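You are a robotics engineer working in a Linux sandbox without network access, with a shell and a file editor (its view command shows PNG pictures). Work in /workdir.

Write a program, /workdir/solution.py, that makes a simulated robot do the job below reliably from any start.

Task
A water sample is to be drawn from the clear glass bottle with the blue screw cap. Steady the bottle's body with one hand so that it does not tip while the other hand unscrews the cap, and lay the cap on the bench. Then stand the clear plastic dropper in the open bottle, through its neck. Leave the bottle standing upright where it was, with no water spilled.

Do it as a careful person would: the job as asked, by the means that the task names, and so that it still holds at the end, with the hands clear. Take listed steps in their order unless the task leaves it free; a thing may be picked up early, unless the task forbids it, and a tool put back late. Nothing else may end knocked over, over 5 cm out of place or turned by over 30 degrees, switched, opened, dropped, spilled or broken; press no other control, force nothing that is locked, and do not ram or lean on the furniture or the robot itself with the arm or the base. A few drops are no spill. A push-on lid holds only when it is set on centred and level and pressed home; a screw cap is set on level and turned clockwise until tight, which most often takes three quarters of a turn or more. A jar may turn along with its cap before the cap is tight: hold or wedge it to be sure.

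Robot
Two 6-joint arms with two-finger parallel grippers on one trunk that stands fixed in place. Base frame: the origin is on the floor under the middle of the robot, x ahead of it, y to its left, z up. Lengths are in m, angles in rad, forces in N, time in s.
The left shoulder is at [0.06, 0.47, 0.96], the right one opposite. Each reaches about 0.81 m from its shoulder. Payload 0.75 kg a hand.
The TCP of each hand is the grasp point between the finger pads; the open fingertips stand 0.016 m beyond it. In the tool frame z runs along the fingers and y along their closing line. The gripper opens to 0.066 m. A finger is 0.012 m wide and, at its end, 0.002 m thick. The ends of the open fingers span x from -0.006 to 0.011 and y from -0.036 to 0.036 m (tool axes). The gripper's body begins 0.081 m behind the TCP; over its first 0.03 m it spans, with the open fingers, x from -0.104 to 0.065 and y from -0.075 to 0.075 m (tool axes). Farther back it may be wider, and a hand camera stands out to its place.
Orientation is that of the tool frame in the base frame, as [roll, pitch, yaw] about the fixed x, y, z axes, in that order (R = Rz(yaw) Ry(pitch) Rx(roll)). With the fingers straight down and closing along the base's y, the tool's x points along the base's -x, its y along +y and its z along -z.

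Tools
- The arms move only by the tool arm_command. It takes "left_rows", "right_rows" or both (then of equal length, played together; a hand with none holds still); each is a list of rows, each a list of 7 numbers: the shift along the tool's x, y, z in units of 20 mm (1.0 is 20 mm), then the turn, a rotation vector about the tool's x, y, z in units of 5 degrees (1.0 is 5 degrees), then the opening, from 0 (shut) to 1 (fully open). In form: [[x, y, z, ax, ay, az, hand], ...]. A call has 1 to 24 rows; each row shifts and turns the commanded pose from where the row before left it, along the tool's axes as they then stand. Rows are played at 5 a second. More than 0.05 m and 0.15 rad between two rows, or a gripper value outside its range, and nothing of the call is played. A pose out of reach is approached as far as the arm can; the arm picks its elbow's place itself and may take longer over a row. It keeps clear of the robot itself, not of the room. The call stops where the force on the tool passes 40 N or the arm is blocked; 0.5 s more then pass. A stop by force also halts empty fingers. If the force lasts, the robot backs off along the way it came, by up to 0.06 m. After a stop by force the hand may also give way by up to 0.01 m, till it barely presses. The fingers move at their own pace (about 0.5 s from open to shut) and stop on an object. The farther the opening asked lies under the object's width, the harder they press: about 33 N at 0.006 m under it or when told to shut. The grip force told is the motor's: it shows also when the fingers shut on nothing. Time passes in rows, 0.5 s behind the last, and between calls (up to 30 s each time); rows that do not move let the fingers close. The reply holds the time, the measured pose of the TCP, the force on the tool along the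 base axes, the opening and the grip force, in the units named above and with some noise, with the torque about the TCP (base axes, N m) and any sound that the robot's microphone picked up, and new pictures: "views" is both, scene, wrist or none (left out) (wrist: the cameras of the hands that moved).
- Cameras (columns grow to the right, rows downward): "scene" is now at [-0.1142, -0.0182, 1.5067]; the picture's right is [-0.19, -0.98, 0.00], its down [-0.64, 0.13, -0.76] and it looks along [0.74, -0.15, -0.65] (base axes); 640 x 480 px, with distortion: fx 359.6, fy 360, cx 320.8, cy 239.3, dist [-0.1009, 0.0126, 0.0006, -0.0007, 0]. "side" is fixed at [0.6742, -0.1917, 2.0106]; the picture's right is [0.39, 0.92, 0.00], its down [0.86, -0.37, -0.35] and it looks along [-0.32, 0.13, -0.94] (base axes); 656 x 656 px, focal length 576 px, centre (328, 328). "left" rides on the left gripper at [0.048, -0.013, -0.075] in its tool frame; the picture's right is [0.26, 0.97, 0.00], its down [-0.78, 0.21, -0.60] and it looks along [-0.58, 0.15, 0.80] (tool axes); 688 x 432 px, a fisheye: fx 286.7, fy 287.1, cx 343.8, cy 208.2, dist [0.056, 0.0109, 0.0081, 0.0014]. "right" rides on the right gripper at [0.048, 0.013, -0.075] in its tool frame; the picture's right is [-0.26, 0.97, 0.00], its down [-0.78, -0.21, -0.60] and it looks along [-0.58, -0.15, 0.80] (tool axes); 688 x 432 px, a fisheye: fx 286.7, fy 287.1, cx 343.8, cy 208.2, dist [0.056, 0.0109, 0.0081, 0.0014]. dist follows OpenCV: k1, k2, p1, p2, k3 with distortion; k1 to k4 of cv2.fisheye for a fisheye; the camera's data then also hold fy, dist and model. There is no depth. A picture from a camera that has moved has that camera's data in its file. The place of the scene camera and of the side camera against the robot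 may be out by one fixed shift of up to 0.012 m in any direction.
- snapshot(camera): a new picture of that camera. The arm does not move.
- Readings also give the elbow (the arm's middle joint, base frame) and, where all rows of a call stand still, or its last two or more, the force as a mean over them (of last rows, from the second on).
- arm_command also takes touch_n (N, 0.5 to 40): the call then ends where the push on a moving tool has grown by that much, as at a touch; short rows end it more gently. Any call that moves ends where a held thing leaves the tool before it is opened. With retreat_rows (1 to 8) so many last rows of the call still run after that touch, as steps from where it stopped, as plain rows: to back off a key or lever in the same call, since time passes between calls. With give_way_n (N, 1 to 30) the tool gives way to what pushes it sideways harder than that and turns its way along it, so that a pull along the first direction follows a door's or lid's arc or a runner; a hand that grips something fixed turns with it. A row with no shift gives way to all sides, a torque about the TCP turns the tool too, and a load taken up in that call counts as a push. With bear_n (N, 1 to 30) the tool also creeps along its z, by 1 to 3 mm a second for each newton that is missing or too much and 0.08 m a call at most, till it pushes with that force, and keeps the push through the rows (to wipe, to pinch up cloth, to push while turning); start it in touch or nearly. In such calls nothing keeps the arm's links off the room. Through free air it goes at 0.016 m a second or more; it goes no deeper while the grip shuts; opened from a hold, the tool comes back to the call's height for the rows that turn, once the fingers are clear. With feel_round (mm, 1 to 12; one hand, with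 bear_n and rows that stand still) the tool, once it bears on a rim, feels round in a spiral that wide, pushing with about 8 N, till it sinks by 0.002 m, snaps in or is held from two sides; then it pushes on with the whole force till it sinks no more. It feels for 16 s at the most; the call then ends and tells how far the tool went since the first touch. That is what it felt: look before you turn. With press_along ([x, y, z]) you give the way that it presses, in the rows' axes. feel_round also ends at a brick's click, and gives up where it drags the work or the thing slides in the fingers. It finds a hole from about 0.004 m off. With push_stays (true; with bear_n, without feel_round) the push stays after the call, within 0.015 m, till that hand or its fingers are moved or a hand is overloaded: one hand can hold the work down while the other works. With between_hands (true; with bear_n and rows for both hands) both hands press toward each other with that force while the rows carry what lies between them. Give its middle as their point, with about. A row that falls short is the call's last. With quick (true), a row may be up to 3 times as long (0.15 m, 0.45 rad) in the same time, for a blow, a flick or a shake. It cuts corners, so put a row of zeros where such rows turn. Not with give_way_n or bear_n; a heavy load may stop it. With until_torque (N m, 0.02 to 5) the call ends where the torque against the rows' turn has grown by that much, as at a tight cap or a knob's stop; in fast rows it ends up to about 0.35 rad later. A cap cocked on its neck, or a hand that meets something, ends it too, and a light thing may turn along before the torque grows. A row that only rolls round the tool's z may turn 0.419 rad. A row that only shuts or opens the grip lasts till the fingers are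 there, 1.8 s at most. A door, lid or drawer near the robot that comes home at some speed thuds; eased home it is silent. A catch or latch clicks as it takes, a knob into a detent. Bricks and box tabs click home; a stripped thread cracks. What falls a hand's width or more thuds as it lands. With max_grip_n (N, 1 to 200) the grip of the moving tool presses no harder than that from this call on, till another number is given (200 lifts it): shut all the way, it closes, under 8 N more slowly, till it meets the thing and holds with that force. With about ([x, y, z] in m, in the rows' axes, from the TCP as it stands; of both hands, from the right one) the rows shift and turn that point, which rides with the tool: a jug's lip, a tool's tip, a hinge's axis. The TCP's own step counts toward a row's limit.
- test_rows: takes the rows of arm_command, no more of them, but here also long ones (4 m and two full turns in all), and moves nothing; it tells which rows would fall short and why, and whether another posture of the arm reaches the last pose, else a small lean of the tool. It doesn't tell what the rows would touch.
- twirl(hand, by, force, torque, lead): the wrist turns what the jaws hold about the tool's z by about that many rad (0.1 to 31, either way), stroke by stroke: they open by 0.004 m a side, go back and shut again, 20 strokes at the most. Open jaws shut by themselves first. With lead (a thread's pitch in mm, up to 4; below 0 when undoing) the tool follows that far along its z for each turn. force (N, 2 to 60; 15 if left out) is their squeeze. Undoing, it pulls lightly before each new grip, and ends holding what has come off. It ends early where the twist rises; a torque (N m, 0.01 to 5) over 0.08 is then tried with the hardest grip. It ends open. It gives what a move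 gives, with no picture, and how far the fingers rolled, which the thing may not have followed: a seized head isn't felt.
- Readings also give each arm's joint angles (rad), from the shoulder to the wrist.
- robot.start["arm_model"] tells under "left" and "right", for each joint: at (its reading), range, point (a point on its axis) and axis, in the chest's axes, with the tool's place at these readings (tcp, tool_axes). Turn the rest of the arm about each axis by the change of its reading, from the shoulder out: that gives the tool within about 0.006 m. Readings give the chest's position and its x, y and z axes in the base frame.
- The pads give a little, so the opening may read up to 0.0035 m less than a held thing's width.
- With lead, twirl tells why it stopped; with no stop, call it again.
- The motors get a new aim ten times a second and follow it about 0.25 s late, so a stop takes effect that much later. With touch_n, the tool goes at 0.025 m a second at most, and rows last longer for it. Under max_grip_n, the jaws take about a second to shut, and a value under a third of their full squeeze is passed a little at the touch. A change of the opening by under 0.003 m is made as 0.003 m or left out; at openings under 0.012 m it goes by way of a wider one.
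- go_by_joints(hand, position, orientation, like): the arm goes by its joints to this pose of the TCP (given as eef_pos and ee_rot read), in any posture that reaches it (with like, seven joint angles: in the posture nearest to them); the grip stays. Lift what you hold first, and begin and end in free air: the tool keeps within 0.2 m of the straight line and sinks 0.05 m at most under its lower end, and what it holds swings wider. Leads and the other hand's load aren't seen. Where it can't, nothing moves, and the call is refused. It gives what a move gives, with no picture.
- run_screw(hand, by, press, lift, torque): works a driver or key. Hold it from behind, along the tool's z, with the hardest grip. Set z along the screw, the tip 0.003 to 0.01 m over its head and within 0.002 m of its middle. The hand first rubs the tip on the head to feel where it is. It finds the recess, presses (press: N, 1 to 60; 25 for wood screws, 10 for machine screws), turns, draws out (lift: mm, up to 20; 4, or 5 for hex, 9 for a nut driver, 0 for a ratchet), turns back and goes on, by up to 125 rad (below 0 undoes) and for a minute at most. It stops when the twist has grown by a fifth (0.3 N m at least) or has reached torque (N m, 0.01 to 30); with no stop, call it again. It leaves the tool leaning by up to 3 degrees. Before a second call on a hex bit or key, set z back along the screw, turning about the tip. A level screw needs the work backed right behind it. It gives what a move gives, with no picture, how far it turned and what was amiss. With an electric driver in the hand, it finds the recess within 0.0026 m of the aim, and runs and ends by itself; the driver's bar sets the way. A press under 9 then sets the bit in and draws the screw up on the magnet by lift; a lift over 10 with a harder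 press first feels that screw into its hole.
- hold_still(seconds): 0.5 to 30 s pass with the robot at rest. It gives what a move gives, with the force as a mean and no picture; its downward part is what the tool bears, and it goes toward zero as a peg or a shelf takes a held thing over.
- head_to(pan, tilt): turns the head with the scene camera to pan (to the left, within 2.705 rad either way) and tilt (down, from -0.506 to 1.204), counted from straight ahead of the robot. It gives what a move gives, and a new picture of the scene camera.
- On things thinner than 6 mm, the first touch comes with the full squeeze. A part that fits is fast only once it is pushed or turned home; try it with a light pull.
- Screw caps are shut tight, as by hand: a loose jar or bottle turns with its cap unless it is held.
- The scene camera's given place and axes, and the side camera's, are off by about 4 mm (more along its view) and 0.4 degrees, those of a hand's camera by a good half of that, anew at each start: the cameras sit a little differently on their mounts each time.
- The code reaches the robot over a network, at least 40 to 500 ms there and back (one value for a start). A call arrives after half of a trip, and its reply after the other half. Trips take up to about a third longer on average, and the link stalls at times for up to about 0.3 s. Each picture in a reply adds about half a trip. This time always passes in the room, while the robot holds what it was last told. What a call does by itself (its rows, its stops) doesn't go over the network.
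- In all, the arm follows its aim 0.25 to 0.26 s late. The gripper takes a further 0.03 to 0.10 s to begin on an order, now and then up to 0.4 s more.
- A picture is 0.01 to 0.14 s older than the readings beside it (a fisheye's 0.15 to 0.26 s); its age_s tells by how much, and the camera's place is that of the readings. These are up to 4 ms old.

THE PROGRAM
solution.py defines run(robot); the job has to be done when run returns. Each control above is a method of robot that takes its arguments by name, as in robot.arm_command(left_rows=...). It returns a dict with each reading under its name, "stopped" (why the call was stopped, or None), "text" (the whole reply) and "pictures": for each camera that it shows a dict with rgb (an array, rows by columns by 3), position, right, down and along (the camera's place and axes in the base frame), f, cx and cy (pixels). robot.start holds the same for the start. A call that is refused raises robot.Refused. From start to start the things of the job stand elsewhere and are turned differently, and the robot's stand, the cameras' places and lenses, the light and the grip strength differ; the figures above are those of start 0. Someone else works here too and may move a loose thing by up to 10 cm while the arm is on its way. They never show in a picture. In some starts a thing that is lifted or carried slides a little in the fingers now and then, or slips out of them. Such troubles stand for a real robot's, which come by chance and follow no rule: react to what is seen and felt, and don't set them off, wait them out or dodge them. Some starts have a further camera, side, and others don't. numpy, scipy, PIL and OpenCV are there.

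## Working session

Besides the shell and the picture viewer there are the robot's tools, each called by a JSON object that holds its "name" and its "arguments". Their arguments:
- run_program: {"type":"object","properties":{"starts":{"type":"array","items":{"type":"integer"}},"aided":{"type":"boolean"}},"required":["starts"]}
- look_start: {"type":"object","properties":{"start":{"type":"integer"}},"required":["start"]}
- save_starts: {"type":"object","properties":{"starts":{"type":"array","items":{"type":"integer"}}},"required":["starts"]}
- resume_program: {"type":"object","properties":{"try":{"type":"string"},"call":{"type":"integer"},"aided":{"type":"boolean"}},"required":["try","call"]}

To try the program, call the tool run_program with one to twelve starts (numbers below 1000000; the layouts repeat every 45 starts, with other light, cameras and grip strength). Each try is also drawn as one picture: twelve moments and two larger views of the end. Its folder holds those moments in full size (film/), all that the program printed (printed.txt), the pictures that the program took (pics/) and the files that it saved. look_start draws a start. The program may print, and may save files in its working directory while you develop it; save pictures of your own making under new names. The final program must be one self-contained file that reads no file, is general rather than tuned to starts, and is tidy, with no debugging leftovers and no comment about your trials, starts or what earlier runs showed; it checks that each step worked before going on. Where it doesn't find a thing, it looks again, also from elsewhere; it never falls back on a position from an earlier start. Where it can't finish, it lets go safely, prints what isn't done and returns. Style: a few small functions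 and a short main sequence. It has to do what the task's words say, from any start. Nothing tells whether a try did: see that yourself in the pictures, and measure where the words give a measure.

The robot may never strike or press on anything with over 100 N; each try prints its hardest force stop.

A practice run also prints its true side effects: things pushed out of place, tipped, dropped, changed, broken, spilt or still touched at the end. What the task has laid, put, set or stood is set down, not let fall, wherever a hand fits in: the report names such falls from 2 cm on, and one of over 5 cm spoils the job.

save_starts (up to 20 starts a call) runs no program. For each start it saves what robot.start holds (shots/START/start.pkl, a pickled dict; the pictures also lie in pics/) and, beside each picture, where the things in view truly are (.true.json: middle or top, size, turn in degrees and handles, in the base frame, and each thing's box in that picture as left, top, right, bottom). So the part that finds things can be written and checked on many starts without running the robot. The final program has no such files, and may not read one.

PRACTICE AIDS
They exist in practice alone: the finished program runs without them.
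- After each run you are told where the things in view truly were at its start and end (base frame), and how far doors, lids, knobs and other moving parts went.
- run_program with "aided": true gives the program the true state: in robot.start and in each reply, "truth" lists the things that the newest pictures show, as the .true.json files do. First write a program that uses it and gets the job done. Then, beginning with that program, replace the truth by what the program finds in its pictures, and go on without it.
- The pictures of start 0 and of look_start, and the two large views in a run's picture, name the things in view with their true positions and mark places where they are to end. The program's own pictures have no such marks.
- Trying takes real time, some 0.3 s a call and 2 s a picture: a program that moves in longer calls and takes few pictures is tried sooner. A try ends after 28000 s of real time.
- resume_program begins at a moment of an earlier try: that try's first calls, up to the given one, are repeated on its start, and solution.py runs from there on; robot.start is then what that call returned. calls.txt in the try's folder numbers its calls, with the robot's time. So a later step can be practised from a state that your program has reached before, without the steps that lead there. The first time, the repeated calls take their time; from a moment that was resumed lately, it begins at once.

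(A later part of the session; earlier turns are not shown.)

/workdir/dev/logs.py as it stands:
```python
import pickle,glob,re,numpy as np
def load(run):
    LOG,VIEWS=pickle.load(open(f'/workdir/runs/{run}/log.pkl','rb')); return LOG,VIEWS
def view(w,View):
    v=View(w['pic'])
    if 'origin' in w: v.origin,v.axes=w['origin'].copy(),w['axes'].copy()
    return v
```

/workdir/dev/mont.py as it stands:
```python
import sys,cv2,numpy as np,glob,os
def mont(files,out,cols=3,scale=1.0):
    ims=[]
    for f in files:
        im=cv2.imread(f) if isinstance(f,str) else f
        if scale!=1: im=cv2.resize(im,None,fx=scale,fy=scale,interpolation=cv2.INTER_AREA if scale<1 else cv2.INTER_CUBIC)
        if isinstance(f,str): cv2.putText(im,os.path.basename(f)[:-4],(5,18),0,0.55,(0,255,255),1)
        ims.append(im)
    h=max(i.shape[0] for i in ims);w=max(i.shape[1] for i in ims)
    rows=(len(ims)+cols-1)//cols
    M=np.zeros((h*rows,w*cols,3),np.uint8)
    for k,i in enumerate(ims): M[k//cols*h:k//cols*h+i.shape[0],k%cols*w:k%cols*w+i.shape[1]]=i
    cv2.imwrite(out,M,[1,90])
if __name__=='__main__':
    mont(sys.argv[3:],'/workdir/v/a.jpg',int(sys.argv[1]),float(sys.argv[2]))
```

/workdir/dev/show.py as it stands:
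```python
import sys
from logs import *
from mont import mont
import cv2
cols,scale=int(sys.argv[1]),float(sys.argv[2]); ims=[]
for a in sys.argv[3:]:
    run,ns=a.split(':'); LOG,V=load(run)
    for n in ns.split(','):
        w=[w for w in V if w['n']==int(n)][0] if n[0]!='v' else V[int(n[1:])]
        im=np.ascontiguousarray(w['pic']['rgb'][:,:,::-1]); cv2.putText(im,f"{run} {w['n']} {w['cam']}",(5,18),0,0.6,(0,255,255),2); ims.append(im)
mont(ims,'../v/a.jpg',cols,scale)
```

```bash
cd /workdir; for s in 0 2 5 10 11 17 18 19 20 21 22 23; do echo "=== $s"; grep -h "Trouble\|Not done\|STOP\|REACH\|GUARD\|PALE\|BODY\|CARRIED\|PLAN\|TIP\|SEAT \|PICKED\|Traceback\|SOUND" runs/015_start$s/dbg.txt | cut -c1-170; done
```

```text
=== 0
PLAN spot [ 0.44  -0.18   1.039] right left
CARRIED [ 0.44  -0.181  1.039] lab bottle [0.438, -0.19, 0.978] yaw 121.0 tilt 1;
BODY 0.0605 1.0175686547419194
Trouble: the bottle is not in the hand.
CARRIED [ 0.442 -0.178  1.039] lab bottle [0.438, -0.184, 0.978] yaw 131.0 tilt 0;
BODY 0.0598 1.0146317267752194
PLAN cap [ 0.36 -0.06  0.91]
CARRIED [ 0.565 -0.096  1.039] lab bottle [0.566, -0.099, 0.978] yaw 130.0 tilt 1;
PLAN fetch 0.16363572545522595 left (-0.055, 0.7, 0, 3.141592653589793)
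PICKED left (-0.055, 0.7, 0, 3.141592653589793) 0.0117
PLAN lay (array([0.416, 0.054, 0.916]), np.float64(1.6071286397934785))
PICKED right (-0.064, 0.35, 0, 0) 0.0117
      SEAT lean 0.35 pivot 3 yaw 0.0 aside 2
   PALE 0 0.004
   GUARD False
      TIP [ 8.  9. -0.] BULB [  8.   9. 129.] dropper [0.573, -0.091, 1.123] yaw -35.0 tilt 90; lab bottle [0.565, -0.1, 0.978] yaw 130.0 tilt 0;
      SEAT lean 0.35 pivot 6 yaw -0.5 aside -1
   PALE 0 0.01
   PALE 3.141592653589793 0.0
   GUARD True
      TIP [ -4. -10. -29.] BULB [  5.   3. 100.] dropper [0.566, -0.102, 1.094] yaw -125.0 tilt 83; lab bottle [0.565, -0.1, 0.978] yaw 130.0 tilt 0;
=== 2
PLAN spot [ 0.43  -0.17   1.039] right left
CARRIED [ 0.43  -0.169  1.039] lab bottle [0.433, -0.181, 0.98] yaw 97.0 tilt 1;
Trouble: the bottle's body is not in the hand.
CARRIED [ 0.434 -0.17   1.039] lab bottle [0.433, -0.181, 0.978] yaw 100.0 tilt 0;
Trouble: the bottle's body is not in the hand.
CARRIED [ 0.431 -0.168  1.039] lab bottle [0.433, -0.179, 0.979] yaw 100.0 tilt 1;
BODY 0.056 1.0179154008205455
Trouble: the bottle is not in the hand.
CARRIED [ 0.434 -0.169  1.039] lab bottle [0.434, -0.179, 0.978] yaw 103.0 tilt 0;
[207] STOP arm_command stopped in row 1 (left hand): the held thing left the tool; the commanded pose is now the 
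Trouble: what the left hand held has slipped out.
CARRIED [ 0.565 -0.105  1.039] lab bottle [0.565, -0.115, 0.978] yaw 100.0 tilt 0;
Not done: unscrew the cap; lay the cap on the bench; stand the bottle where it was; stand the dropper in the bottle; see the bottle upright in its place
=== 5
PLAN spot [ 0.42  -0.16   1.039] right left
CARRIED [ 0.422 -0.162  1.039] lab bottle [0.408, -0.164, 0.979] yaw -19.0 tilt 1;
BODY 0.0592 1.0169840002684518
PLAN cap [ 0.35 -0.04  0.91]
CARRIED [ 0.597 -0.104  1.039] lab bottle [0.584, -0.105, 0.979] yaw -24.0 tilt 1;
PLAN fetch 0.08626494452641141 left (-0.055, 0.25, 0, 3.141592653589793)
PICKED left (-0.055, 0.25, 0, 3.141592653589793) 0.0118
PLAN lay (array([0.326, 0.106, 0.916]), np.float64(1.6420352248333652))
PICKED right (-0.064, 0.17, 0, 0) 0.0115
      SEAT lean 0.17 pivot 3 yaw 0.0 aside 0
   PALE 0 0.008
   PALE 3.141592653589793 0.0
   GUARD True
      TIP [  4.   2. -54.] BULB [13.  4. 75.] dropper [0.593, -0.104, 1.069] yaw -165.0 tilt 86; lab bottle [0.584, -0.107, 0.978] yaw -24.0 tilt 0;
=== 10
PLAN spot [ 0.38  -0.12   1.039] left left
CARRIED [ 0.38  -0.121  1.039] lab bottle [0.379, -0.115, 0.978] yaw 19.0 tilt 1;
BODY 0.0594 1.009684711923638
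[53] STOP arm_command stopped in row 8 (right hand): the arm was blocked (hand on the other arm); the commanded 
Trouble: the cap is not in the hand.
CARRIED [ 0.379 -0.121  1.039] lab bottle [0.38, -0.117, 0.979] yaw -25.0 tilt 1;
BODY 0.0554 1.0154648733633487
Trouble: the bottle is not in the hand.
CARRIED [ 0.379 -0.12   1.039] lab bottle [0.38, -0.118, 0.978] yaw -24.0 tilt 0;
BODY 0.0591 1.0073778782120404
PLAN cap [ 0.54 -0.24  0.91]
CARRIED [ 0.452 -0.044  1.039] lab bottle [0.454, -0.041, 0.978] yaw -15.0 tilt 1;
[192] REACH ['right hand out of reach, approached as far as the arm can: row 14 (row 14: joint 5 at its end (1 is at the shoulder); short by 0.004 m and 0.017 rad)']
Trouble: the dropper is not in the hand.
PLAN fetch 0.05499006423846331 right (-0.055, 0.25, 0, 3.141592653589793)
PLAN fetch 0.10985025375407712 right (-0.055, 0.5, 0, 3.141592653589793)
PLAN fetch 0.05234033598391414 right (-0.055, 0.25, 0, 3.141592653589793)
PICKED right (-0.055, 0.25, 0, 3.141592653589793) 0.0116
PLAN lay (array([ 0.406, -0.18 ,  0.916]), np.float64(2.309537524467298))
Trouble: the dropper is not in the hand.
Trouble: the dropper is not in the hand.
PICKED right (-0.064, 0.17, 0, 0) 0.0116
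      SEAT lean 0.17 pivot 8 yaw 0.0 aside -1
   PALE 0 0.009000000000000001
   PALE 3.141592653589793 0.0
   GUARD True
      TIP [  5.   2. -47.] BULB [12.  3. 82.] dropper [0.464, -0.039, 1.076] yaw -170.0 tilt 87; lab bottle [0.455, -0.042, 0.978] yaw -15.0 tilt 0;
=== 11
PLAN spot [ 0.41  -0.15   1.039] right left
CARRIED [ 0.411 -0.15   1.039] lab bottle [0.413, -0.154, 0.978] yaw 135.0 tilt 0;
Trouble: the bottle's body is not in the hand.
CARRIED [ 0.415 -0.147  1.039] lab bottle [0.415, -0.153, 0.978] yaw 136.0 tilt 0;
BODY 0.0553 1.0152191821716943
Trouble: the cap is not in the hand.
CARRIED [ 0.41  -0.151  1.039] lab bottle [0.411, -0.156, 0.978] yaw 141.0 tilt 0;
BODY 0.0578 1.0124871098040547
PLAN cap [ 0.48 -0.29  0.91]
Trouble: the bottle is not where it was seen.
[245] STOP arm_command stopped in row 9 (right hand): the held thing left the tool; the commanded pose is now the
Trouble: what the right hand held has slipped out.
CARRIED [ 0.585 -0.109  1.039] lab bottle [0.59, -0.111, 0.979] yaw 131.0 tilt 1;
PICKED right (-0.064, 0.17, 0, 0) 0.0118
      SEAT lean 0.17 pivot 2 yaw 0.5 aside 2
[307] STOP arm_command stopped in row 8 (right hand): the held thing left the tool; the commanded pose is now the
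[307] SOUND ['heard: thud, thud']
Trouble: what the right hand held has slipped out.
PLAN fetch 0.057906424995775384 left (-0.055, 0.25, 0, 0)
Trouble: the dropper is not where it was seen.
PLAN fetch 0.05503035881670987 left (-0.055, 0.25, 0, 0)
Trouble: the dropper is not where it was seen.
PLAN fetch 0.05473641554384201 left (-0.055, 0.25, 0, 0)
Trouble: the dropper is not where it was seen.
Not done: stand the dropper in the bottle; see the bottle upright in its place
=== 17
PLAN spot [ 0.43  -0.17   1.039] right left
CARRIED [ 0.43  -0.17   1.039] lab bottle [0.424, -0.181, 0.98] yaw 2.0 tilt 1;
[32] REACH ["right hand out of reach, approached as far as the arm can: row 5 (row 5: the arm can't take that pose from this posture; short by 0.006 m and 0.035 rad)"]
BODY 0.0575 1.0170074749857165
Trouble: the bottle is not in the hand.
CARRIED [ 0.436 -0.161  1.039] lab bottle [0.423, -0.175, 0.978] yaw 10.0 tilt 0;
BODY 0.061 1.0121237767139546
PLAN cap [ 0.37 -0.04  0.91]
CARRIED [ 0.548 -0.133  1.039] lab bottle [0.544, -0.139, 0.979] yaw 6.0 tilt 1;
PLAN fetch 0.1054608941634545 left (-0.055, 0.5, 0, 0)
PICKED left (-0.055, 0.5, 0, 0) 0.0118
PLAN lay (array([0.448, 0.056, 0.916]), np.float64(6.697787143782137))
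Trouble: the dropper is not where it was seen.
PICKED right (-0.064, 0.35, 0, 0) 0.0118
      SEAT lean 0.35 pivot 1 yaw -1.0 aside 1
   PALE 0 0.009000000000000001
   PALE 3.141592653589793 0.0
   GUARD True
      TIP [  8.  -1. -49.] BULB [12.  4. 80.] dropper [0.556, -0.135, 1.074] yaw -127.0 tilt 87; lab bottle [0.546, -0.137, 0.978] yaw 6.0 tilt 0;
=== 18
PLAN spot [0.39  0.13  1.039] left right
CARRIED [0.39  0.129 1.039] lab bottle [0.395, 0.141, 0.978] yaw -67.0 tilt 0;
BODY 0.0552 1.0227912687355827
Trouble: the bottle is not in the hand.
CARRIED [0.393 0.127 1.039] lab bottle [0.393, 0.139, 0.978] yaw -69.0 tilt 0;
BODY 0.0584 1.0166995435193145
PLAN cap [0.47 0.27 0.91]
CARRIED [0.63  0.035 1.039] lab bottle [0.622, 0.049, 0.98] yaw -57.0 tilt 3;
PLAN fetch 0.004042675685192743 right (-0.055, 0.0, 0, 0)
PICKED right (-0.055, 0.0, 0, 0) 0.0116
PLAN lay (array([0.376, 0.034, 0.916]), np.float64(1.3627825445142725))
PLAN fetch 0.060383300623495756 right (-0.055, 0.25, 0, 0)
PICKED right (-0.055, 0.25, 0, 0) 0.0116
PLAN lay (array([0.408, 0.066, 0.916]), np.float64(0.5613568165555767))
PICKED left (-0.064, 0.0, -0.15, 0) 0.0112
      SEAT lean 0.00 pivot 3 yaw 0.5 aside 0
   PALE 0 0.003
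   GUARD False
      TIP [11.  8. -0.] BULB [  9.   7. 129.] dropper [0.632, 0.053, 1.123] yaw 33.0 tilt 89; lab bottle [0.622, 0.046, 0.978] yaw -57.0 tilt 0;
      SEAT lean 0.00 pivot 3 yaw 0.0 aside 0
   PALE 0 0.01
   PALE 3.141592653589793 0.0
   GUARD True
      TIP [ -4.   8. -35.] BULB [ 2. -4. 94.] dropper [0.622, 0.047, 1.088] yaw 116.0 tilt 84; lab bottle [0.622, 0.046, 0.978] yaw -57.0 tilt 0;
=== 19
PLAN spot [ 0.38  -0.12   1.039] left left
CARRIED [ 0.381 -0.119  1.039] lab bottle [0.372, -0.115, 0.984] yaw 166.0 tilt 1;
BODY 0.0595 1.0094792551386733
PLAN cap [ 0.49 -0.23  0.91]
CARRIED [ 0.514 -0.087  1.039] lab bottle [0.505, -0.085, 0.986] yaw 175.0 tilt 1;
PICKED right (-0.064, 0.52, 0.15, 0) 0.0114
      SEAT lean 0.52 pivot 4 yaw -2.0 aside 0
   PALE 0 0.01
   PALE 3.141592653589793 0.0
   GUARD True
      TIP [  5.  -4. -53.] BULB [13.  1. 76.] dropper [0.514, -0.087, 1.07] yaw -148.0 tilt 86; lab bottle [0.504, -0.086, 0.978] yaw 175.0 tilt 0;
=== 20
PLAN spot [0.43  0.17  1.039] left right
CARRIED [0.431 0.17  1.039] lab bottle [0.43, 0.183, 0.978] yaw 135.0 tilt 0;
BODY 0.0596 1.01644959780379
PLAN cap [0.35 0.05 0.91]
Trouble: the bottle is not where it was seen.
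Trouble: the bottle is not where it was seen.
Trouble: the bottle is not where it was seen.
Trouble: the bottle is not where it was seen.
Not done: stand the bottle where it was; stand the dropper in the bottle; see the bottle upright in its place
=== 21
PLAN spot [ 0.47  -0.19   1.039] right left
CARRIED [ 0.47  -0.189  1.039] lab bottle [0.466, -0.196, 0.978] yaw 38.0 tilt 0;
BODY 0.0578 1.0140079392536663
PLAN cap [ 0.47 -0.33  0.91]
CARRIED [ 0.586 -0.12   1.039] lab bottle [0.576, -0.129, 0.979] yaw 43.0 tilt 2;
PLAN fetch 0.06210593605638049 right (-0.055, 0.25, 0, 3.141592653589793)
Trouble: the dropper is not in the hand.
PLAN fetch 0.05932753021555695 left (-0.055, 0.25, 0, 0)
PICKED left (-0.055, 0.25, 0, 0) 0.0116
PLAN lay (array([ 0.322, -0.078,  0.916]), np.float64(4.921828490624009))
PICKED right (-0.064, 0.0, 0, 0) 0.0116
      SEAT lean 0.00 pivot 1 yaw 0.0 aside 1
   PALE 0 0.008
   PALE 3.141592653589793 0.0
   GUARD True
      TIP [ 10.  11. -55.] BULB [ 3.  5. 74.] dropper [0.584, -0.12, 1.068] yaw 42.0 tilt 86; lab bottle [0.578, -0.127, 0.978] yaw 43.0 tilt 0;
=== 22
PLAN spot [0.44  0.18  1.039] right right
[17] STOP arm_command stopped in row 4 (right hand): the force on the tool passed its limit at 40 N (the reading
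[18] STOP arm_command stopped in row 4 (right hand): the force on the tool passed its limit at 40 N (the reading
Trouble: the right arm is blocked.
[38] STOP arm_command stopped in row 4 (right hand): the force on the tool passed its limit at 40 N (the reading
[39] STOP arm_command stopped in row 4 (right hand): the force on the tool passed its limit at 40 N (the reading
Trouble: the right arm is blocked.
[58] STOP arm_command stopped in row 4 (right hand): the force on the tool passed its limit at 40 N (the reading
[59] STOP arm_command stopped in row 7 (right hand): the force on the tool passed its limit at 40 N (the reading
Trouble: the right arm is blocked.
[78] STOP arm_command stopped in row 5 (right hand): the force on the tool passed its limit at 40 N (the reading
[79] STOP arm_command stopped in row 6 (right hand): the force on the tool passed its limit at 40 N (the reading
Trouble: the right arm is blocked.
CARRIED [0.566 0.106 1.039] lab bottle [0.56, 0.094, 0.983] yaw -42.0 tilt 1;
Not done: unscrew the cap; lay the cap on the bench; stand the bottle where it was; stand the dropper in the bottle; see the bottle upright in its place
=== 23
PLAN spot [0.35  0.09  1.039] right right
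CARRIED [0.35  0.091 1.039] lab bottle [0.353, 0.083, 0.978] yaw -1.0 tilt 1;
BODY 0.0579 1.0155256938693729
PLAN cap [0.39 0.23 0.91]
CARRIED [0.396 0.025 1.039] lab bottle [0.398, 0.018, 0.985] yaw -4.0 tilt 1;
PICKED right (-0.064, 0.17, 0, 0) 0.0118
      SEAT lean 0.17 pivot 5 yaw 0.0 aside 0
   PALE 0 0.001
   GUARD False
      TIP [ 30.  13. -60.] BULB [26. 10. 69.] dropper [0.427, 0.029, 1.063] yaw 35.0 tilt 92; lab bottle [0.399, 0.018, 0.978] yaw -4.0 tilt 0;
      SEAT lean 0.17 pivot 3 yaw 3.0 aside 2
   PALE 0 0.0
   GUARD False
      TIP [  1.  33. -57.] BULB [-1. 13. 72.] dropper [0.399, 0.039, 1.066] yaw 85.0 tilt 99; lab bottle [0.399, 0.018, 0.978] yaw -4.0 tilt 0;
Trouble: the dropper misses the mouth.
[154] STOP arm_command stopped in row 4 (right hand): the held thing left the tool; the commanded pose is now the
[154] SOUND ['heard: thud, thud']
Trouble: what the right hand held has slipped out.
PLAN fetch 0.8127403980501369 right (0.015, 0.25, 0.15, 3.141592653589793)
PICKED right (0.015, 0.25, 0.15, 3.141592653589793) 0.0058
PLAN lay (array([ 0.406, -0.126,  0.916]), np.float64(5.759586531581286))
PICKED right (-0.064, 0.17, 0.15, 0) 0.0115
      SEAT lean 0.17 pivot 4 yaw 0.5 aside 0
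   PALE 0 0.001
   GUARD False
      TIP [ 27.  18. -52.] BULB [23. 13. 77.] dropper [0.424, 0.033, 1.071] yaw 54.0 tilt 93; lab bottle [0.399, 0.018, 0.978] yaw -4.0 tilt 0;
      SEAT lean 0.17 pivot 15 yaw 0.0 aside 1
   PALE 0 0.01
   PALE 3.141592653589793 0.0
   GUARD True
      TIP [ -1.  -9. -57.] BULB [ 1.  6. 72.] dropper [0.399, 0.018, 1.066] yaw -95.0 tilt 83; lab bottle [0.399, 0.018, 0.978] yaw -4.0 tilt 0;
```

```bash
cd /workdir && sed -n 1,110p runs/015_start2/dbg.txt | cut -c1-180
```

```text
   locate 0.78 [ 0.587 -0.128  1.038]
   dropper score 0.47
[2]   dropper (array([ 0.5  , -0.022,  0.916]), 24) dropper [0.499, -0.015, 0.917] yaw 24.0 tilt 0;
PLAN spot [ 0.43  -0.17   1.039] right left
[3] r travel [ 0.445 -0.221  1.113]  w 0.066 F [2 0 7] b [-1 -9 -7 12 -1  0] t 9.1
      dq [  1.   9.   7. -12.   1.  -0.]
   locate 0.80 [ 0.571 -0.106  1.036]
[4]   bottle [ 0.571 -0.106  1.039] mount [-0.617 -2.127  2.33 ] shift 3.0 twist [2.1 1.2 0.1] lab bottle [0.569, -0.119, 0.978] yaw 94.0 tilt 0;
[6] r mv [ 0.489 -0.164  1.099] err [-0.7  0.3 -1.1] [-0.2  0.1  0.2] w 0.066 F [16 11  4] b [ -1 -18  -3  10   0  -2] t 13.0
   locate 0.86 [ 0.567 -0.108  1.041]
[7]   bottle [ 0.567 -0.108  1.039] mount [-0.617 -2.127  2.33 ] shift 1.0 twist [ 1.8  1.1 -0.2] lab bottle [0.569, -0.119, 0.978] yaw 94.0 tilt 0;
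[8] r mv [ 0.519 -0.145  1.027] err [ 1.  -1.2  0.7] [ 0.1  0.2 -0.4] w 0.066 F [3 2 8] b [ -1 -16  -2  -1  -5   4] t 15.8
   locate 0.65 [ 0.562 -0.11   1.036]
[9]   bottle [ 0.566 -0.107  1.039] mount [-0.617 -2.127  2.33 ] shift 1.0 twist [-0.3  0.3 -2.3] lab bottle [0.569, -0.119, 0.978] yaw 94.0 tilt 0;
[10]   r grip 0.066 -> 0.066
[11] r mv [ 0.562 -0.111  1.034] err [-0.1 -1.1 -0.5] [-0.5  0.   0. ] w 0.066 F [-14  -9   0] b [  1 -13  -4   2 -11   8] t 20.2
[12]   r grip 0.000 -> 0.044
[14]      ~~ lab bottle [0.569, -0.117, 0.982] -> [0.567, -0.116, 0.997] 95.0 0
[14]      ~~ cap [0.57, -0.117, 1.043] -> [0.567, -0.116, 1.058] 95.0 0
[14] r mv [ 0.56  -0.108  1.052] err [-1.3  1.7  0.6] [-0.2  0.1  0.5] w 0.044 F [  1   2 -14] b [  0 -33  -5   3 -17   1] t 25.0
[15]      ~~ lab bottle [0.567, -0.116, 0.997] -> [0.525, -0.138, 1.001] 95.0 1
[15]      ~~ cap [0.567, -0.116, 1.058] -> [0.524, -0.138, 1.061] 95.0 1
[16] r mv [ 0.516 -0.132  1.052] err [-0.2 -0.7  1.1] [ 0.2 -0.1  0.2] w 0.044 F [2 2 4] b [ -3 -28  -1  -3 -13   2] t 29.1
[17]      ~~ lab bottle [0.523, -0.139, 0.997] -> [0.479, -0.161, 0.996] 96.0 1
[17]      ~~ cap [0.523, -0.139, 1.058] -> [0.478, -0.161, 1.057] 96.0 1
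[17] r mv [ 0.471 -0.154  1.051] err [ 0.1 -1.8  0.2] [ 0.1 -0.5 -0.2] w 0.044 F [16 12 -7] b [  0 -28  -7  -4   0   7] t 32.0
[18]      ~~ lab bottle [0.479, -0.161, 0.996] -> [0.431, -0.179, 1.0] 97.0 0
[18]      ~~ cap [0.478, -0.161, 1.057] -> [0.431, -0.179, 1.061] 97.0 0
[19] r mv [ 0.426 -0.174  1.051] err [-0.5 -1.2 -0.5] [-0.3  0.1  0.1] w 0.044 F [-1  2  6] b [ -3 -13  -7  -7 -17   7] t 36.0
[20] r mv [ 0.427 -0.173  1.044] err [ 0.5 -0.3 -0.7] [-0.  -0.1  0.1] w 0.044 F [2 1 6] b [  0 -15  -8   0 -12   4] t 37.1
[21] r mv [ 0.426 -0.172  1.041] err [0.4 0.6 0.4] [ 0.  -0.1  0.1] w 0.044 F [2 1 6] b [  0 -15  -8   0 -12   4] t 38.1
[22] r mv [ 0.427 -0.172  1.038] err [ 1.   1.  -0.8] [ 0.  -0.1 -0. ] w 0.044 F [1 0 7] b [  0 -15  -8   0 -12   4] t 39.2
[23] r mv [ 0.426 -0.172  1.037] err [0.4 0.9 1. ] [-0.1 -0.   0. ] w 0.044 F [1 3 4] b [  0 -15  -8   0 -12   4] t 40.3
CARRIED [ 0.43  -0.169  1.039] lab bottle [0.433, -0.181, 0.98] yaw 97.0 tilt 1;
[25]   r grip 0.066 -> 0.066
[26] r mv [ 0.385 -0.204  1.041] err [1.5 1.8 7.2] [ 1.  -1.   0.1] w 0.066 F [12  8 -4] b [  0 -14   2   2   1  -2] t 45.2
[27] r mv [ 0.335 -0.245  1.127] err [-1.3 -1.7 -3.2] [-0.2  0.3 -0.1] w 0.066 F [-6 -7 -9] b [ 1 -9 -9  3  2 -3] t 47.9
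[28] r travel [ 0.299 -0.469  1.162]  w 0.066 F [-10   2 -14] b [ -1 -11   2  -4  -5  -4] t 52.4
      dq [  2.   2. -11.   7.   7.   1.]
[29] l travel [ 0.346 -0.023  1.105]  w 0.066 F [-7 14 -6] b [  5 -18 -13 -15   1  12] t 57.1
      dq [ -5.  18.  13.  18.  -1. -12.]
   locate 0.71 [ 0.431 -0.198  1.041]
[30]   bottle [ 0.431 -0.198  1.039] mount [ 2.62  -1.987 -4.036] shift -1.5 twist [ 0.6  1.1 -0. ] lab bottle [0.433, -0.182, 0.978] yaw 97.0 tilt 0;
[31] l mv [ 0.383 -0.11   1.099] err [ 0.4  0.5 -1.4] [ 0.3 -0.1 -0.3] w 0.066 F [-13  23  -9] b [  3 -18 -14 -11  -1   2] t 59.9
   locate 0.75 [ 0.424 -0.189  1.038]
[32]   bottle [ 0.424 -0.189  1.039] mount [ 2.62  -1.987 -4.036] shift 0.0 twist [ 0.8  1.6 -0.2] lab bottle [0.433, -0.182, 0.978] yaw 97.0 tilt 0;
[34] l mv [ 0.396 -0.137  1.024] err [ 0.7 -1.2 -1.6] [ 0.5  0.2 -0.1] w 0.066 F [ 4 -8 -6] b [  2 -28   4 -10 -14  -2] t 64.2
   locate 0.65 [ 0.426 -0.185  1.042]
[35]   bottle [ 0.427 -0.187  1.039] mount [ 2.62  -1.987 -4.036] shift 0.0 twist [0.7 0.9 1.3] lab bottle [0.433, -0.182, 0.978] yaw 97.0 tilt 0;
[36]   l grip 0.066 -> 0.066
[38] l mv [ 0.425 -0.184  1.034] err [ 0.1 -2.  -0.2] [ 0.2  0.1 -0.2] w 0.066 F [-11  19  -1] b [  0 -28   1 -10  -5   6] t 69.4
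[39]   l grip 0.000 -> 0.0432
[40]   l grip 0.061 -> 0.0612
[41] l mv [ 0.425 -0.183  1.021] err [ 0.3  1.  -0. ] [ 0.2 -0.1  0. ] w 0.0612 F [ 2 -4  6] b [  0 -24  -4 -13  -6   6] t 73.8
[42] l mv [ 0.426 -0.184  1.017] err [0.9 0.2 0.3] [-0.3  0.2  0.1] w 0.0612 F [ 2 -2  4] b [  0 -24  -4 -13  -6   6] t 74.9
[43] l mv [ 0.426 -0.184  1.016] err [0.9 0.6 1.4] [-0.1 -0.3  0.2] w 0.0616 F [ 3 -3  5] b [  0 -24  -4 -13  -6   6] t 76.0
[44] l mv [ 0.425 -0.184  1.014] err [-0.2  0.4  1.7] [-0.2 -0.2  0.2] w 0.0616 F [ 3 -4  5] b [  0 -24  -4 -13  -6   6] t 77.0
[45] l mv [ 0.426 -0.184  1.015] err [1.2 0.  5.9] [-0.5 -0.4  0.1] w 0.0608 F [-4  4  3] b [  0 -24  -4 -13  -6   6] t 78.9
[47]   l grip 0.000 -> 0.0488
[48]   l grip 0.061 -> 0.0608
[50] l mv [ 0.425 -0.184  1.014] err [0.2 0.  0.6] [-0.1 -0.1 -0.1] w 0.0608 F [ 0 -4  6] b [  0 -22  -2  -5  -4   3] t 84.9
[51] l mv [ 0.425 -0.184  1.013] err [0.3 0.1 4.5] [-0.3 -0.2 -0. ] w 0.0608 F [ 4 -6  7] b [  0 -22  -2  -5  -4   3] t 86.0
[52] l mv [ 0.425 -0.184  1.013] err [0.4 0.1 6.9] [-0.5 -0.3  0. ] w 0.0608 F [ 4 -4  6] b [  0 -22  -2  -5  -4   3] t 87.1
[54]   l grip 0.000 -> 0.0532
Trouble: the bottle's body is not in the hand.
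[55]   l grip 0.066 -> 0.066
[56] l mv [ 0.426 -0.185  1.027] err [ 0.8 -0.8 -7.3] [0.3 0.1 0.1] w 0.066 F [ 0  0 -8] b [  0 -34  -1  -1   0  -2] t 92.6
[57] l mv [ 0.396 -0.136  1.039] err [-1.6  0.6  5. ] [-0. -0. -0.] w 0.066 F [ 10 -20  -3] b [  0 -23  -3   4  -8  -7] t 95.3
[58] l mv [ 0.369 -0.084  1.132] err [0.6 0.8 1.8] [-0.3 -0.5 -0.1] w 0.066 F [-12  20 -11] b [  0 -17 -11   4   2  -7] t 98.0
[59] l travel [0.295 0.474 1.163]  w 0.066 F [10 -1  7] b [-10   1  -9   6   7  -9] t 103.1
      dq [ 10. -18.  -2.  -2.  -5.   3.]
   locate 0.78 [ 0.446 -0.193  1.038]
[61] r travel [ 0.308 -0.291  1.118]  w 0.066 F [ 0 -2  9] b [ -3 -14  -2   4  -2   0] t 109.3
      dq [ 2.  2.  4. -8. -3. -4.]
   locate 0.81 [ 0.437 -0.172  1.038]
[62]   bottle [ 0.437 -0.172  1.039] mount [-0.617 -2.127  2.33 ] shift 2.5 twist [2.1 1.5 0.3] lab bottle [0.434, -0.182, 0.978] yaw 99.0 tilt 0;
[63] r mv [ 0.359 -0.234  1.099] err [ 0.5  0.4 -0.8] [-0.1  0.3 -0.4] w 0.066 F [-8 -8 -6] b [ -6 -18   1  14  -7 -15] t 111.9
   locate 0.87 [ 0.435 -0.172  1.041]
[64]   bottle [ 0.435 -0.172  1.039] mount [-0.617 -2.127  2.33 ] shift 0.5 twist [ 2.2  1.2 -0.2] lab bottle [0.434, -0.182, 0.978] yaw 99.0 tilt 0;
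[66] r mv [ 0.386 -0.208  1.027] err [-1.6  1.5  0.5] [-0.1 -0.1  0.1] w 0.066 F [-6 -7  5] b [ -4  -6  -1  -8 -12   6] t 116.1
   locate 0.63 [ 0.43  -0.174  1.038]
[67]   bottle [ 0.434 -0.171  1.039] mount [-0.617 -2.127  2.33 ] shift 0.5 twist [-0.3  0.1 -2.6] lab bottle [0.434, -0.182, 0.978] yaw 99.0 tilt 0;
[68]   r grip 0.066 -> 0.066
[70] r mv [ 0.431 -0.175  1.036] err [ 1.  -1.2  2.5] [ 0.4 -0.5 -0.1] w 0.066 F [ 5  1 -8] b [  4 -10  -2   8  -2  -4] t 121.5
[71]   r grip 0.000 -> 0.0432
CARRIED [ 0.434 -0.17   1.039] lab bottle [0.433, -0.181, 0.978] yaw 100.0 tilt 0;
[72]   r grip 0.066 -> 0.066
[73] r mv [ 0.386 -0.206  1.036] err [0.2 0.9 1.6] [-0.  -0.3  0.1] w 0.066 F [13  9 -5] b [  2 -10   1   7   0   0] t 126.9
[74] r mv [ 0.337 -0.242  1.125] err [-1.5  1.6 -4.6] [-0.   0.6 -0. ] w 0.066 F [ -9  -5 -10] b [ -5 -13  -8  12   4  -7] t 129.6
[75] r travel [ 0.299 -0.47   1.16 ]  w 0.066 F [-10   1 -13] b [  2 -11  -4  -3  -2  -1] t 134.1
      dq [-7. -3. -4. 14.  5. -6.]
[76] l travel [ 0.345 -0.029  1.108]  w 0.066 F [-8 15 -6] b [ -3 -26   3  -2  -8  -8] t 138.9
      dq [ -7.  27. -12.   7.  15.  -1.]
   locate 0.72 [ 0.427 -0.195  1.04 ]
[77]   bottle [ 0.427 -0.195  1.039] mount [ 2.62  -1.987 -4.036] shift -1.0 twist [ 0.5  1.6 -0.1] lab bottle [0.433, -0.181, 0.978] yaw 99.0 tilt 0;
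[79] l mv [ 0.379 -0.105  1.097] err [-0.5  2.4 -3.3] [ 0.1  0.5 -0.2] w 0.066 F [-2  2 -8] b [ -2 -18 -11   6  -3 -11] t 142.8
   locate 0.61 [ 0.426 -0.188  1.038]
[80]   bottle [ 0.426 -0.188  1.039] mount [ 2.62  -1.987 -4.036] shift 0.5 twist [ 1.   1.4 -0. ] lab bottle [0.433, -0.181, 0.978] yaw 99.0 tilt 0;
[82] l mv [ 0.398 -0.135  1.024] err [ 1.3  0.6 -1.8] [ 0.1  0.2 -0.5] w 0.066 F [ 1 -4  6] b [ -3 -18  -8 -15  -8  15] t 146.7
   locate 0.66 [ 0.424 -0.183  1.04 ]
[83]   bottle [ 0.427 -0.188  1.039] mount [ 3.522 -1.893 -4.836] shift 0.5 twist [1. 1. 1.] lab bottle [0.433, -0.181, 0.978] yaw 99.0 tilt 0;
[84]   l grip 0.066 -> 0.066
[86] l mv [ 0.425 -0.184  1.034] err [ 0.7 -0.8 -0.3] [-0.2 -0.1 -0. ] w 0.066 F [-13  23  -1] b [  1 -20 -12   4   5  -4] t 151.9
[87]   l grip 0.000 -> 0.0432
[88]   l grip 0.061 -> 0.0612
[89] l mv [ 0.425 -0.185  1.021] err [ 0.5  0.  -0.5] [ 0.5 -0.2 -0.3] w 0.0612 F [ 2 -2  5] b [ -2 -21  -8 -15  -4  15] t 156.2
[90] l mv [ 0.426 -0.184  1.015] err [ 0.8  0.4 -1.9] [-0.1  0.   0.3] w 0.0612 F [-6  8  2] b [ -2 -21  -8 -15  -4  15] t 157.3
[91] l mv [ 0.425 -0.185  1.015] err [0.3 0.1 0.1] [-0.1  0.2  0.3] w 0.0612 F [0 4 3] b [ -2 -21  -8 -15  -4  15] t 158.4
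[93]   l grip 0.000 -> 0.0488
[94]   l grip 0.061 -> 0.0608
```

```bash
cd /workdir && sed -n 1,45p runs/015_start22/dbg.txt | cut -c1-200; echo ======; grep -n "" runs/015_start20/dbg.txt | sed -n '95,140p' | cut -c1-200
```

```text
   locate 0.78 [0.564 0.081 1.039]
   dropper score 0.62
[2]   dropper (array([0.348, 0.072, 0.916]), 24) dropper [0.351, 0.085, 0.917] yaw 22.0 tilt 0;
PLAN spot [0.44  0.18  1.039] right right
[3] r travel [ 0.45  -0.042  1.107]  w 0.066 F [-11 -13  -5] b [ -3 -21  -1  10  -3  -8] t 8.9
      dq [  3.  21.   1. -10.   3.   8.]
   locate 0.69 [0.56  0.1   1.037]
[4]   bottle [0.56  0.1   1.039] mount [ 2.115 -0.242 -1.265] shift 2.0 twist [ 1.1  1.6 -0.9] lab bottle [0.56, 0.094, 0.978] yaw -41.0 tilt 0;
[6] r mv [0.492 0.024 1.095] err [-0.8 -0.9 -5. ] [-0.3  0.3 -0.1] w 0.066 F [20 23  8] b [ -2 -26  -3   9  -4   0] t 12.5
   locate 0.63 [0.566 0.106 1.038]
[7]   bottle [0.566 0.106 1.039] mount [ 2.036 -0.481 -1.288] shift 3.0 twist [ 1.2  1.  -0.6] lab bottle [0.56, 0.094, 0.978] yaw -41.0 tilt 0;
[9] r mv [0.526 0.062 1.023] err [-0.2  0.4 -3.2] [-0.2  0.2 -0.1] w 0.066 F [-2 -6  4] b [  2 -24  -3   7  -7  -8] t 16.1
   locate 0.67 [0.557 0.099 1.042]
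[10]   bottle [0.565 0.107 1.039] mount [ 2.036 -0.481 -1.288] shift 3.0 twist [ 0.9  1.1 -0.9] lab bottle [0.56, 0.094, 0.978] yaw -41.0 tilt 0;
[11]   r grip 0.066 -> 0.066
[13] r mv [0.562 0.103 1.035] err [ 0.6 -0.1  0.7] [-0.3 -0.3 -0.2] w 0.066 F [-12 -13   0] b [  2 -21   0   1  -6   3] t 21.2
[14]   r grip 0.000 -> 0.0416
[16] r mv [0.563 0.104 1.043] err [ 0.4  1.2 -9.6] [-0.6  0.3  0.1] w 0.0416 F [14 19 -7] b [  2 -48   4   1 -14   1] t 26.0
[17]      ~~ lab bottle [0.56, 0.095, 0.987] -> [0.55, 0.101, 0.979] -40.0 1
[17]      ~~ cap [0.56, 0.096, 1.047] -> [0.551, 0.102, 1.039] -40.0 1
[17] STOP arm_command stopped in row 4 (right hand): the force on the tool passed its limit at 40 N (the reading
[18] STOP arm_command stopped in row 4 (right hand): the force on the tool passed its limit at 40 N (the reading
Trouble: the right arm is blocked.
[19]   r grip 0.066 -> 0.0656
[20] r mv [0.514 0.067 1.062] err [-1.9 -2.8 28. ] [ 2.1 -1.7 -0.1] w 0.0656 F [17 18 -4] b [  3 -10   2   3  -2  -1] t 32.6
[21] r mv [0.473 0.024 1.136] err [-3.6 -0.3  5.7] [ 0.4 -0.2  0.5] w 0.0656 F [-16 -19 -11] b [ 3  3 -5 -4 -1  1] t 35.2
[22] r travel [ 0.293 -0.471  1.162]  w 0.0656 F [11  1  7] b [ 15  23 -17 -15   8  15] t 40.0
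      dq [-34. -19.  12.  22.  -9. -20.]
   locate 0.78 [0.551 0.088 1.039]
[24] r travel [ 0.432 -0.032  1.112]  w 0.0656 F [-10 -13  -6] b [ -5   6 -10   2  -4  -1] t 46.3
      dq [ 20.  17.  -6. -17.  12.  16.]
   locate 0.71 [0.552 0.111 1.04 ]
[25]   bottle [0.552 0.111 1.039] mount [ 2.036 -0.481 -1.288] shift 2.5 twist [ 1.2  1.3 -0.9] lab bottle [0.548, 0.101, 0.978] yaw -40.0 tilt 0;
[27] r mv [0.487 0.035 1.095] err [ 0.2  0.2 -5. ] [-0.4  0.1  0.1] w 0.0656 F [16 21  5] b [ -7  -4 -14   9   1  -3] t 49.9
   locate 0.63 [0.553 0.114 1.038]
[28]   bottle [0.553 0.114 1.039] mount [ 2.299 -0.456 -1.691] shift 3.5 twist [ 1.3  1.3 -0.6] lab bottle [0.548, 0.101, 0.978] yaw -40.0 tilt 0;
[30] r mv [0.514 0.067 1.026] err [ 0.1 -0.6  0.1] [ 0.2  0.2 -0.1] w 0.0656 F [3 2 5] b [-4  0 -9  3 -2  2] t 53.6
   locate 0.67 [0.544 0.105 1.042]
[31]   bottle [0.553 0.113 1.039] mount [ 2.299 -0.456 -1.691] shift 3.5 twist [ 1.2  1.2 -0.8] lab bottle [0.548, 0.101, 0.978] yaw -40.0 tilt 0;
[32]   r grip 0.066 -> 0.0656
[34] r mv [0.55  0.111 1.034] err [0.6 1.  0.3] [ 0.1 -0.4  0.1] w 0.0656 F [-17 -19  -1] b [ -4  -2 -11   2   6   6] t 58.8
[35]   r grip 0.000 -> 0.0416
[37] r mv [0.552 0.111 1.042] err [ 1.   0.7 -9.8] [-0.4  1.  -0.1] w 0.0416 F [  4   4 -12] b [ -4 -31 -12   1  -6   6] t 63.6
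[38]      ~~ cap [0.549, 0.102, 1.047] -> [0.543, 0.106, 1.04] -40.0 2
[38] STOP arm_command stopped in row 4 (right hand): the force on the tool passed its limit at 40 N (the reading
======
95:[83]      ~~ cap [0.34, 0.251, 1.11] -> [0.339, 0.088, 1.088] 109.0 1
96:[83] l mv [0.332 0.075 1.098] err [-1.1 -0.1 -1.8] [ 0.5  0.1 -0.1] w 0.0445 F [-14  22 -15] b [ 11 -12  -2  -3  -4   8] t 166.3
97:[84]      ~~ cap [0.339, 0.088, 1.088] -> [0.36, 0.065, 0.956] 110.0 3
98:[85] l mv [0.349 0.05  0.969] err [-0.6 -0.3 -0.6] [-0.1  0.2 -0.2] w 0.0445 F [ 4 -5 -5] b [  6 -15  -5   0  -2  -2] t 170.4
99:[86]      ~~ cap [0.357, 0.063, 0.957] -> [0.356, 0.061, 0.93] 111.0 3
100:[88] l mv [0.35 0.05 0.94] err [ 0.3  0.2 -2.2] [ 0.3 -0.1 -0. ] w 0.0445 F [ 2 -2 -7] b [  9 -19  -5  -8   3   6] t 175.0
101:[89] l mv [0.351 0.05  0.94 ] err [ 0.6 -0.3  2.2] [-0.1  0.1 -0.1] w 0.0445 F [ 12 -18   1] b [  9 -19  -5  -8   3   6] t 176.4
102:[90] l mv [0.351 0.05  0.938] err [ 0.6 -0.2  2.6] [-0.2  0.  -0.1] w 0.0445 F [ 13 -18   2] b [  9 -19  -5  -8   3   6] t 177.6
103:[91] l mv [0.35  0.049 0.936] err [ 0.3 -0.7  3.1] [-0.3  0.  -0.1] w 0.0445 F [ 3 -5 11] b [  9 -19  -5  -8   3   6] t 179.1
104:[92] l mv [0.35  0.049 0.936] err [ 0.5 -1.   5.5] [-0.4 -0.  -0.1] w 0.0445 F [ 5 -7 14] b [  9 -19  -5  -8   3   6] t 180.3
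105:[94]   l grip 0.069 -> 0.0655
106:[95] l mv [0.35  0.05  0.971] err [-0.2 -0.5  0.7] [-0.2  0.4 -0.1] w 0.0655 F [ 0  1 -9] b [  7 -21   1   0  -2   1] t 185.0
107:[96] l mv [0.332 0.074 1.1  ] err [-1.  -0.7  0.5] [-0.1 -0.   0.2] w 0.0655 F [-14  22 -14] b [  9 -21   2   0  -2   6] t 187.9
108:[97]   l grip 0.066 -> 0.0655
109:[98] l travel [0.284 0.46  1.166]  w 0.0655 F [11 -1 10] b [-1  7 -6  6 -3 -2] t 193.6
110:      dq [ 10. -27.   8.  -6.   1.   8.]
111:   locate 0.56 [0.454 0.181 1.036]
112:[100] l travel [0.32  0.277 1.115]  w 0.0655 F [0 1 7] b [ 15 -12  -6 -15   6  15] t 198.7
113:      dq [-17.  19.   0.  22.  -9. -25.]
114:   locate 0.27 [0.427 0.175 1.04 ]
115:Trouble: the bottle is not where it was seen.
116:[102]   l grip 0.066 -> 0.0655
117:[103] l travel [0.291 0.462 1.163]  w 0.0655 F [-10  -1 -11] b [-1 -7 -4  7  0 -7] t 205.3
118:      dq [ 16.  -5.  -2. -22.   6.  22.]
119:   locate 0.58 [0.453 0.18  1.037]
120:[105] l travel [0.315 0.28  1.12 ]  w 0.0655 F [1 3 7] b [11 -7 -3 -9 -2 11] t 210.5
121:      dq [-12.  -0.  -0.  15.   2. -18.]
122:   locate 0.29 [0.431 0.17  1.037]
123:Trouble: the bottle is not where it was seen.
124:[107]   l grip 0.066 -> 0.0655
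125:[108] l travel [0.293 0.46  1.161]  w 0.0655 F [ -8  -1 -11] b [ 0 -6 -5  4 -4 -9] t 217.2
126:      dq [ 11.  -1.   2. -13.   2.  20.]
127:   locate 0.57 [0.454 0.181 1.037]
128:[110] l travel [0.316 0.28  1.119]  w 0.0655 F [0 2 7] b [ 7 -5 -9 -6  1  8] t 222.1
129:      dq [ -7.  -1.   4.  10.  -5. -16.]
130:   locate 0.25 [0.432 0.169 1.04 ]
131:Trouble: the bottle is not where it was seen.
132:[112]   l grip 0.066 -> 0.0655
133:[113] l travel [0.295 0.457 1.162]  w 0.0655 F [-10  -1 -11] b [  2 -12  -3   3   0  -6] t 228.6
134:      dq [ 5.  7. -7. -9.  1. 14.]
135:   locate 0.57 [0.448 0.179 1.042]
136:[115] l travel [0.311 0.282 1.119]  w 0.0655 F [0 2 7] b [ 3 -7 -8 -4  0 -3] t 233.5
137:      dq [-0. -5.  5.  7. -0. -3.]
138:   locate 0.23 [0.432 0.165 1.04 ]
139:Trouble: the bottle is not where it was seen.
140:[117]   l grip 0.066 -> 0.0655
```

```bash
cd /workdir/dev && python3 show.py 2 1.0 015_start20:101,106 015_start5:v9,v10,v11,v12
```

```text
(no output)
```

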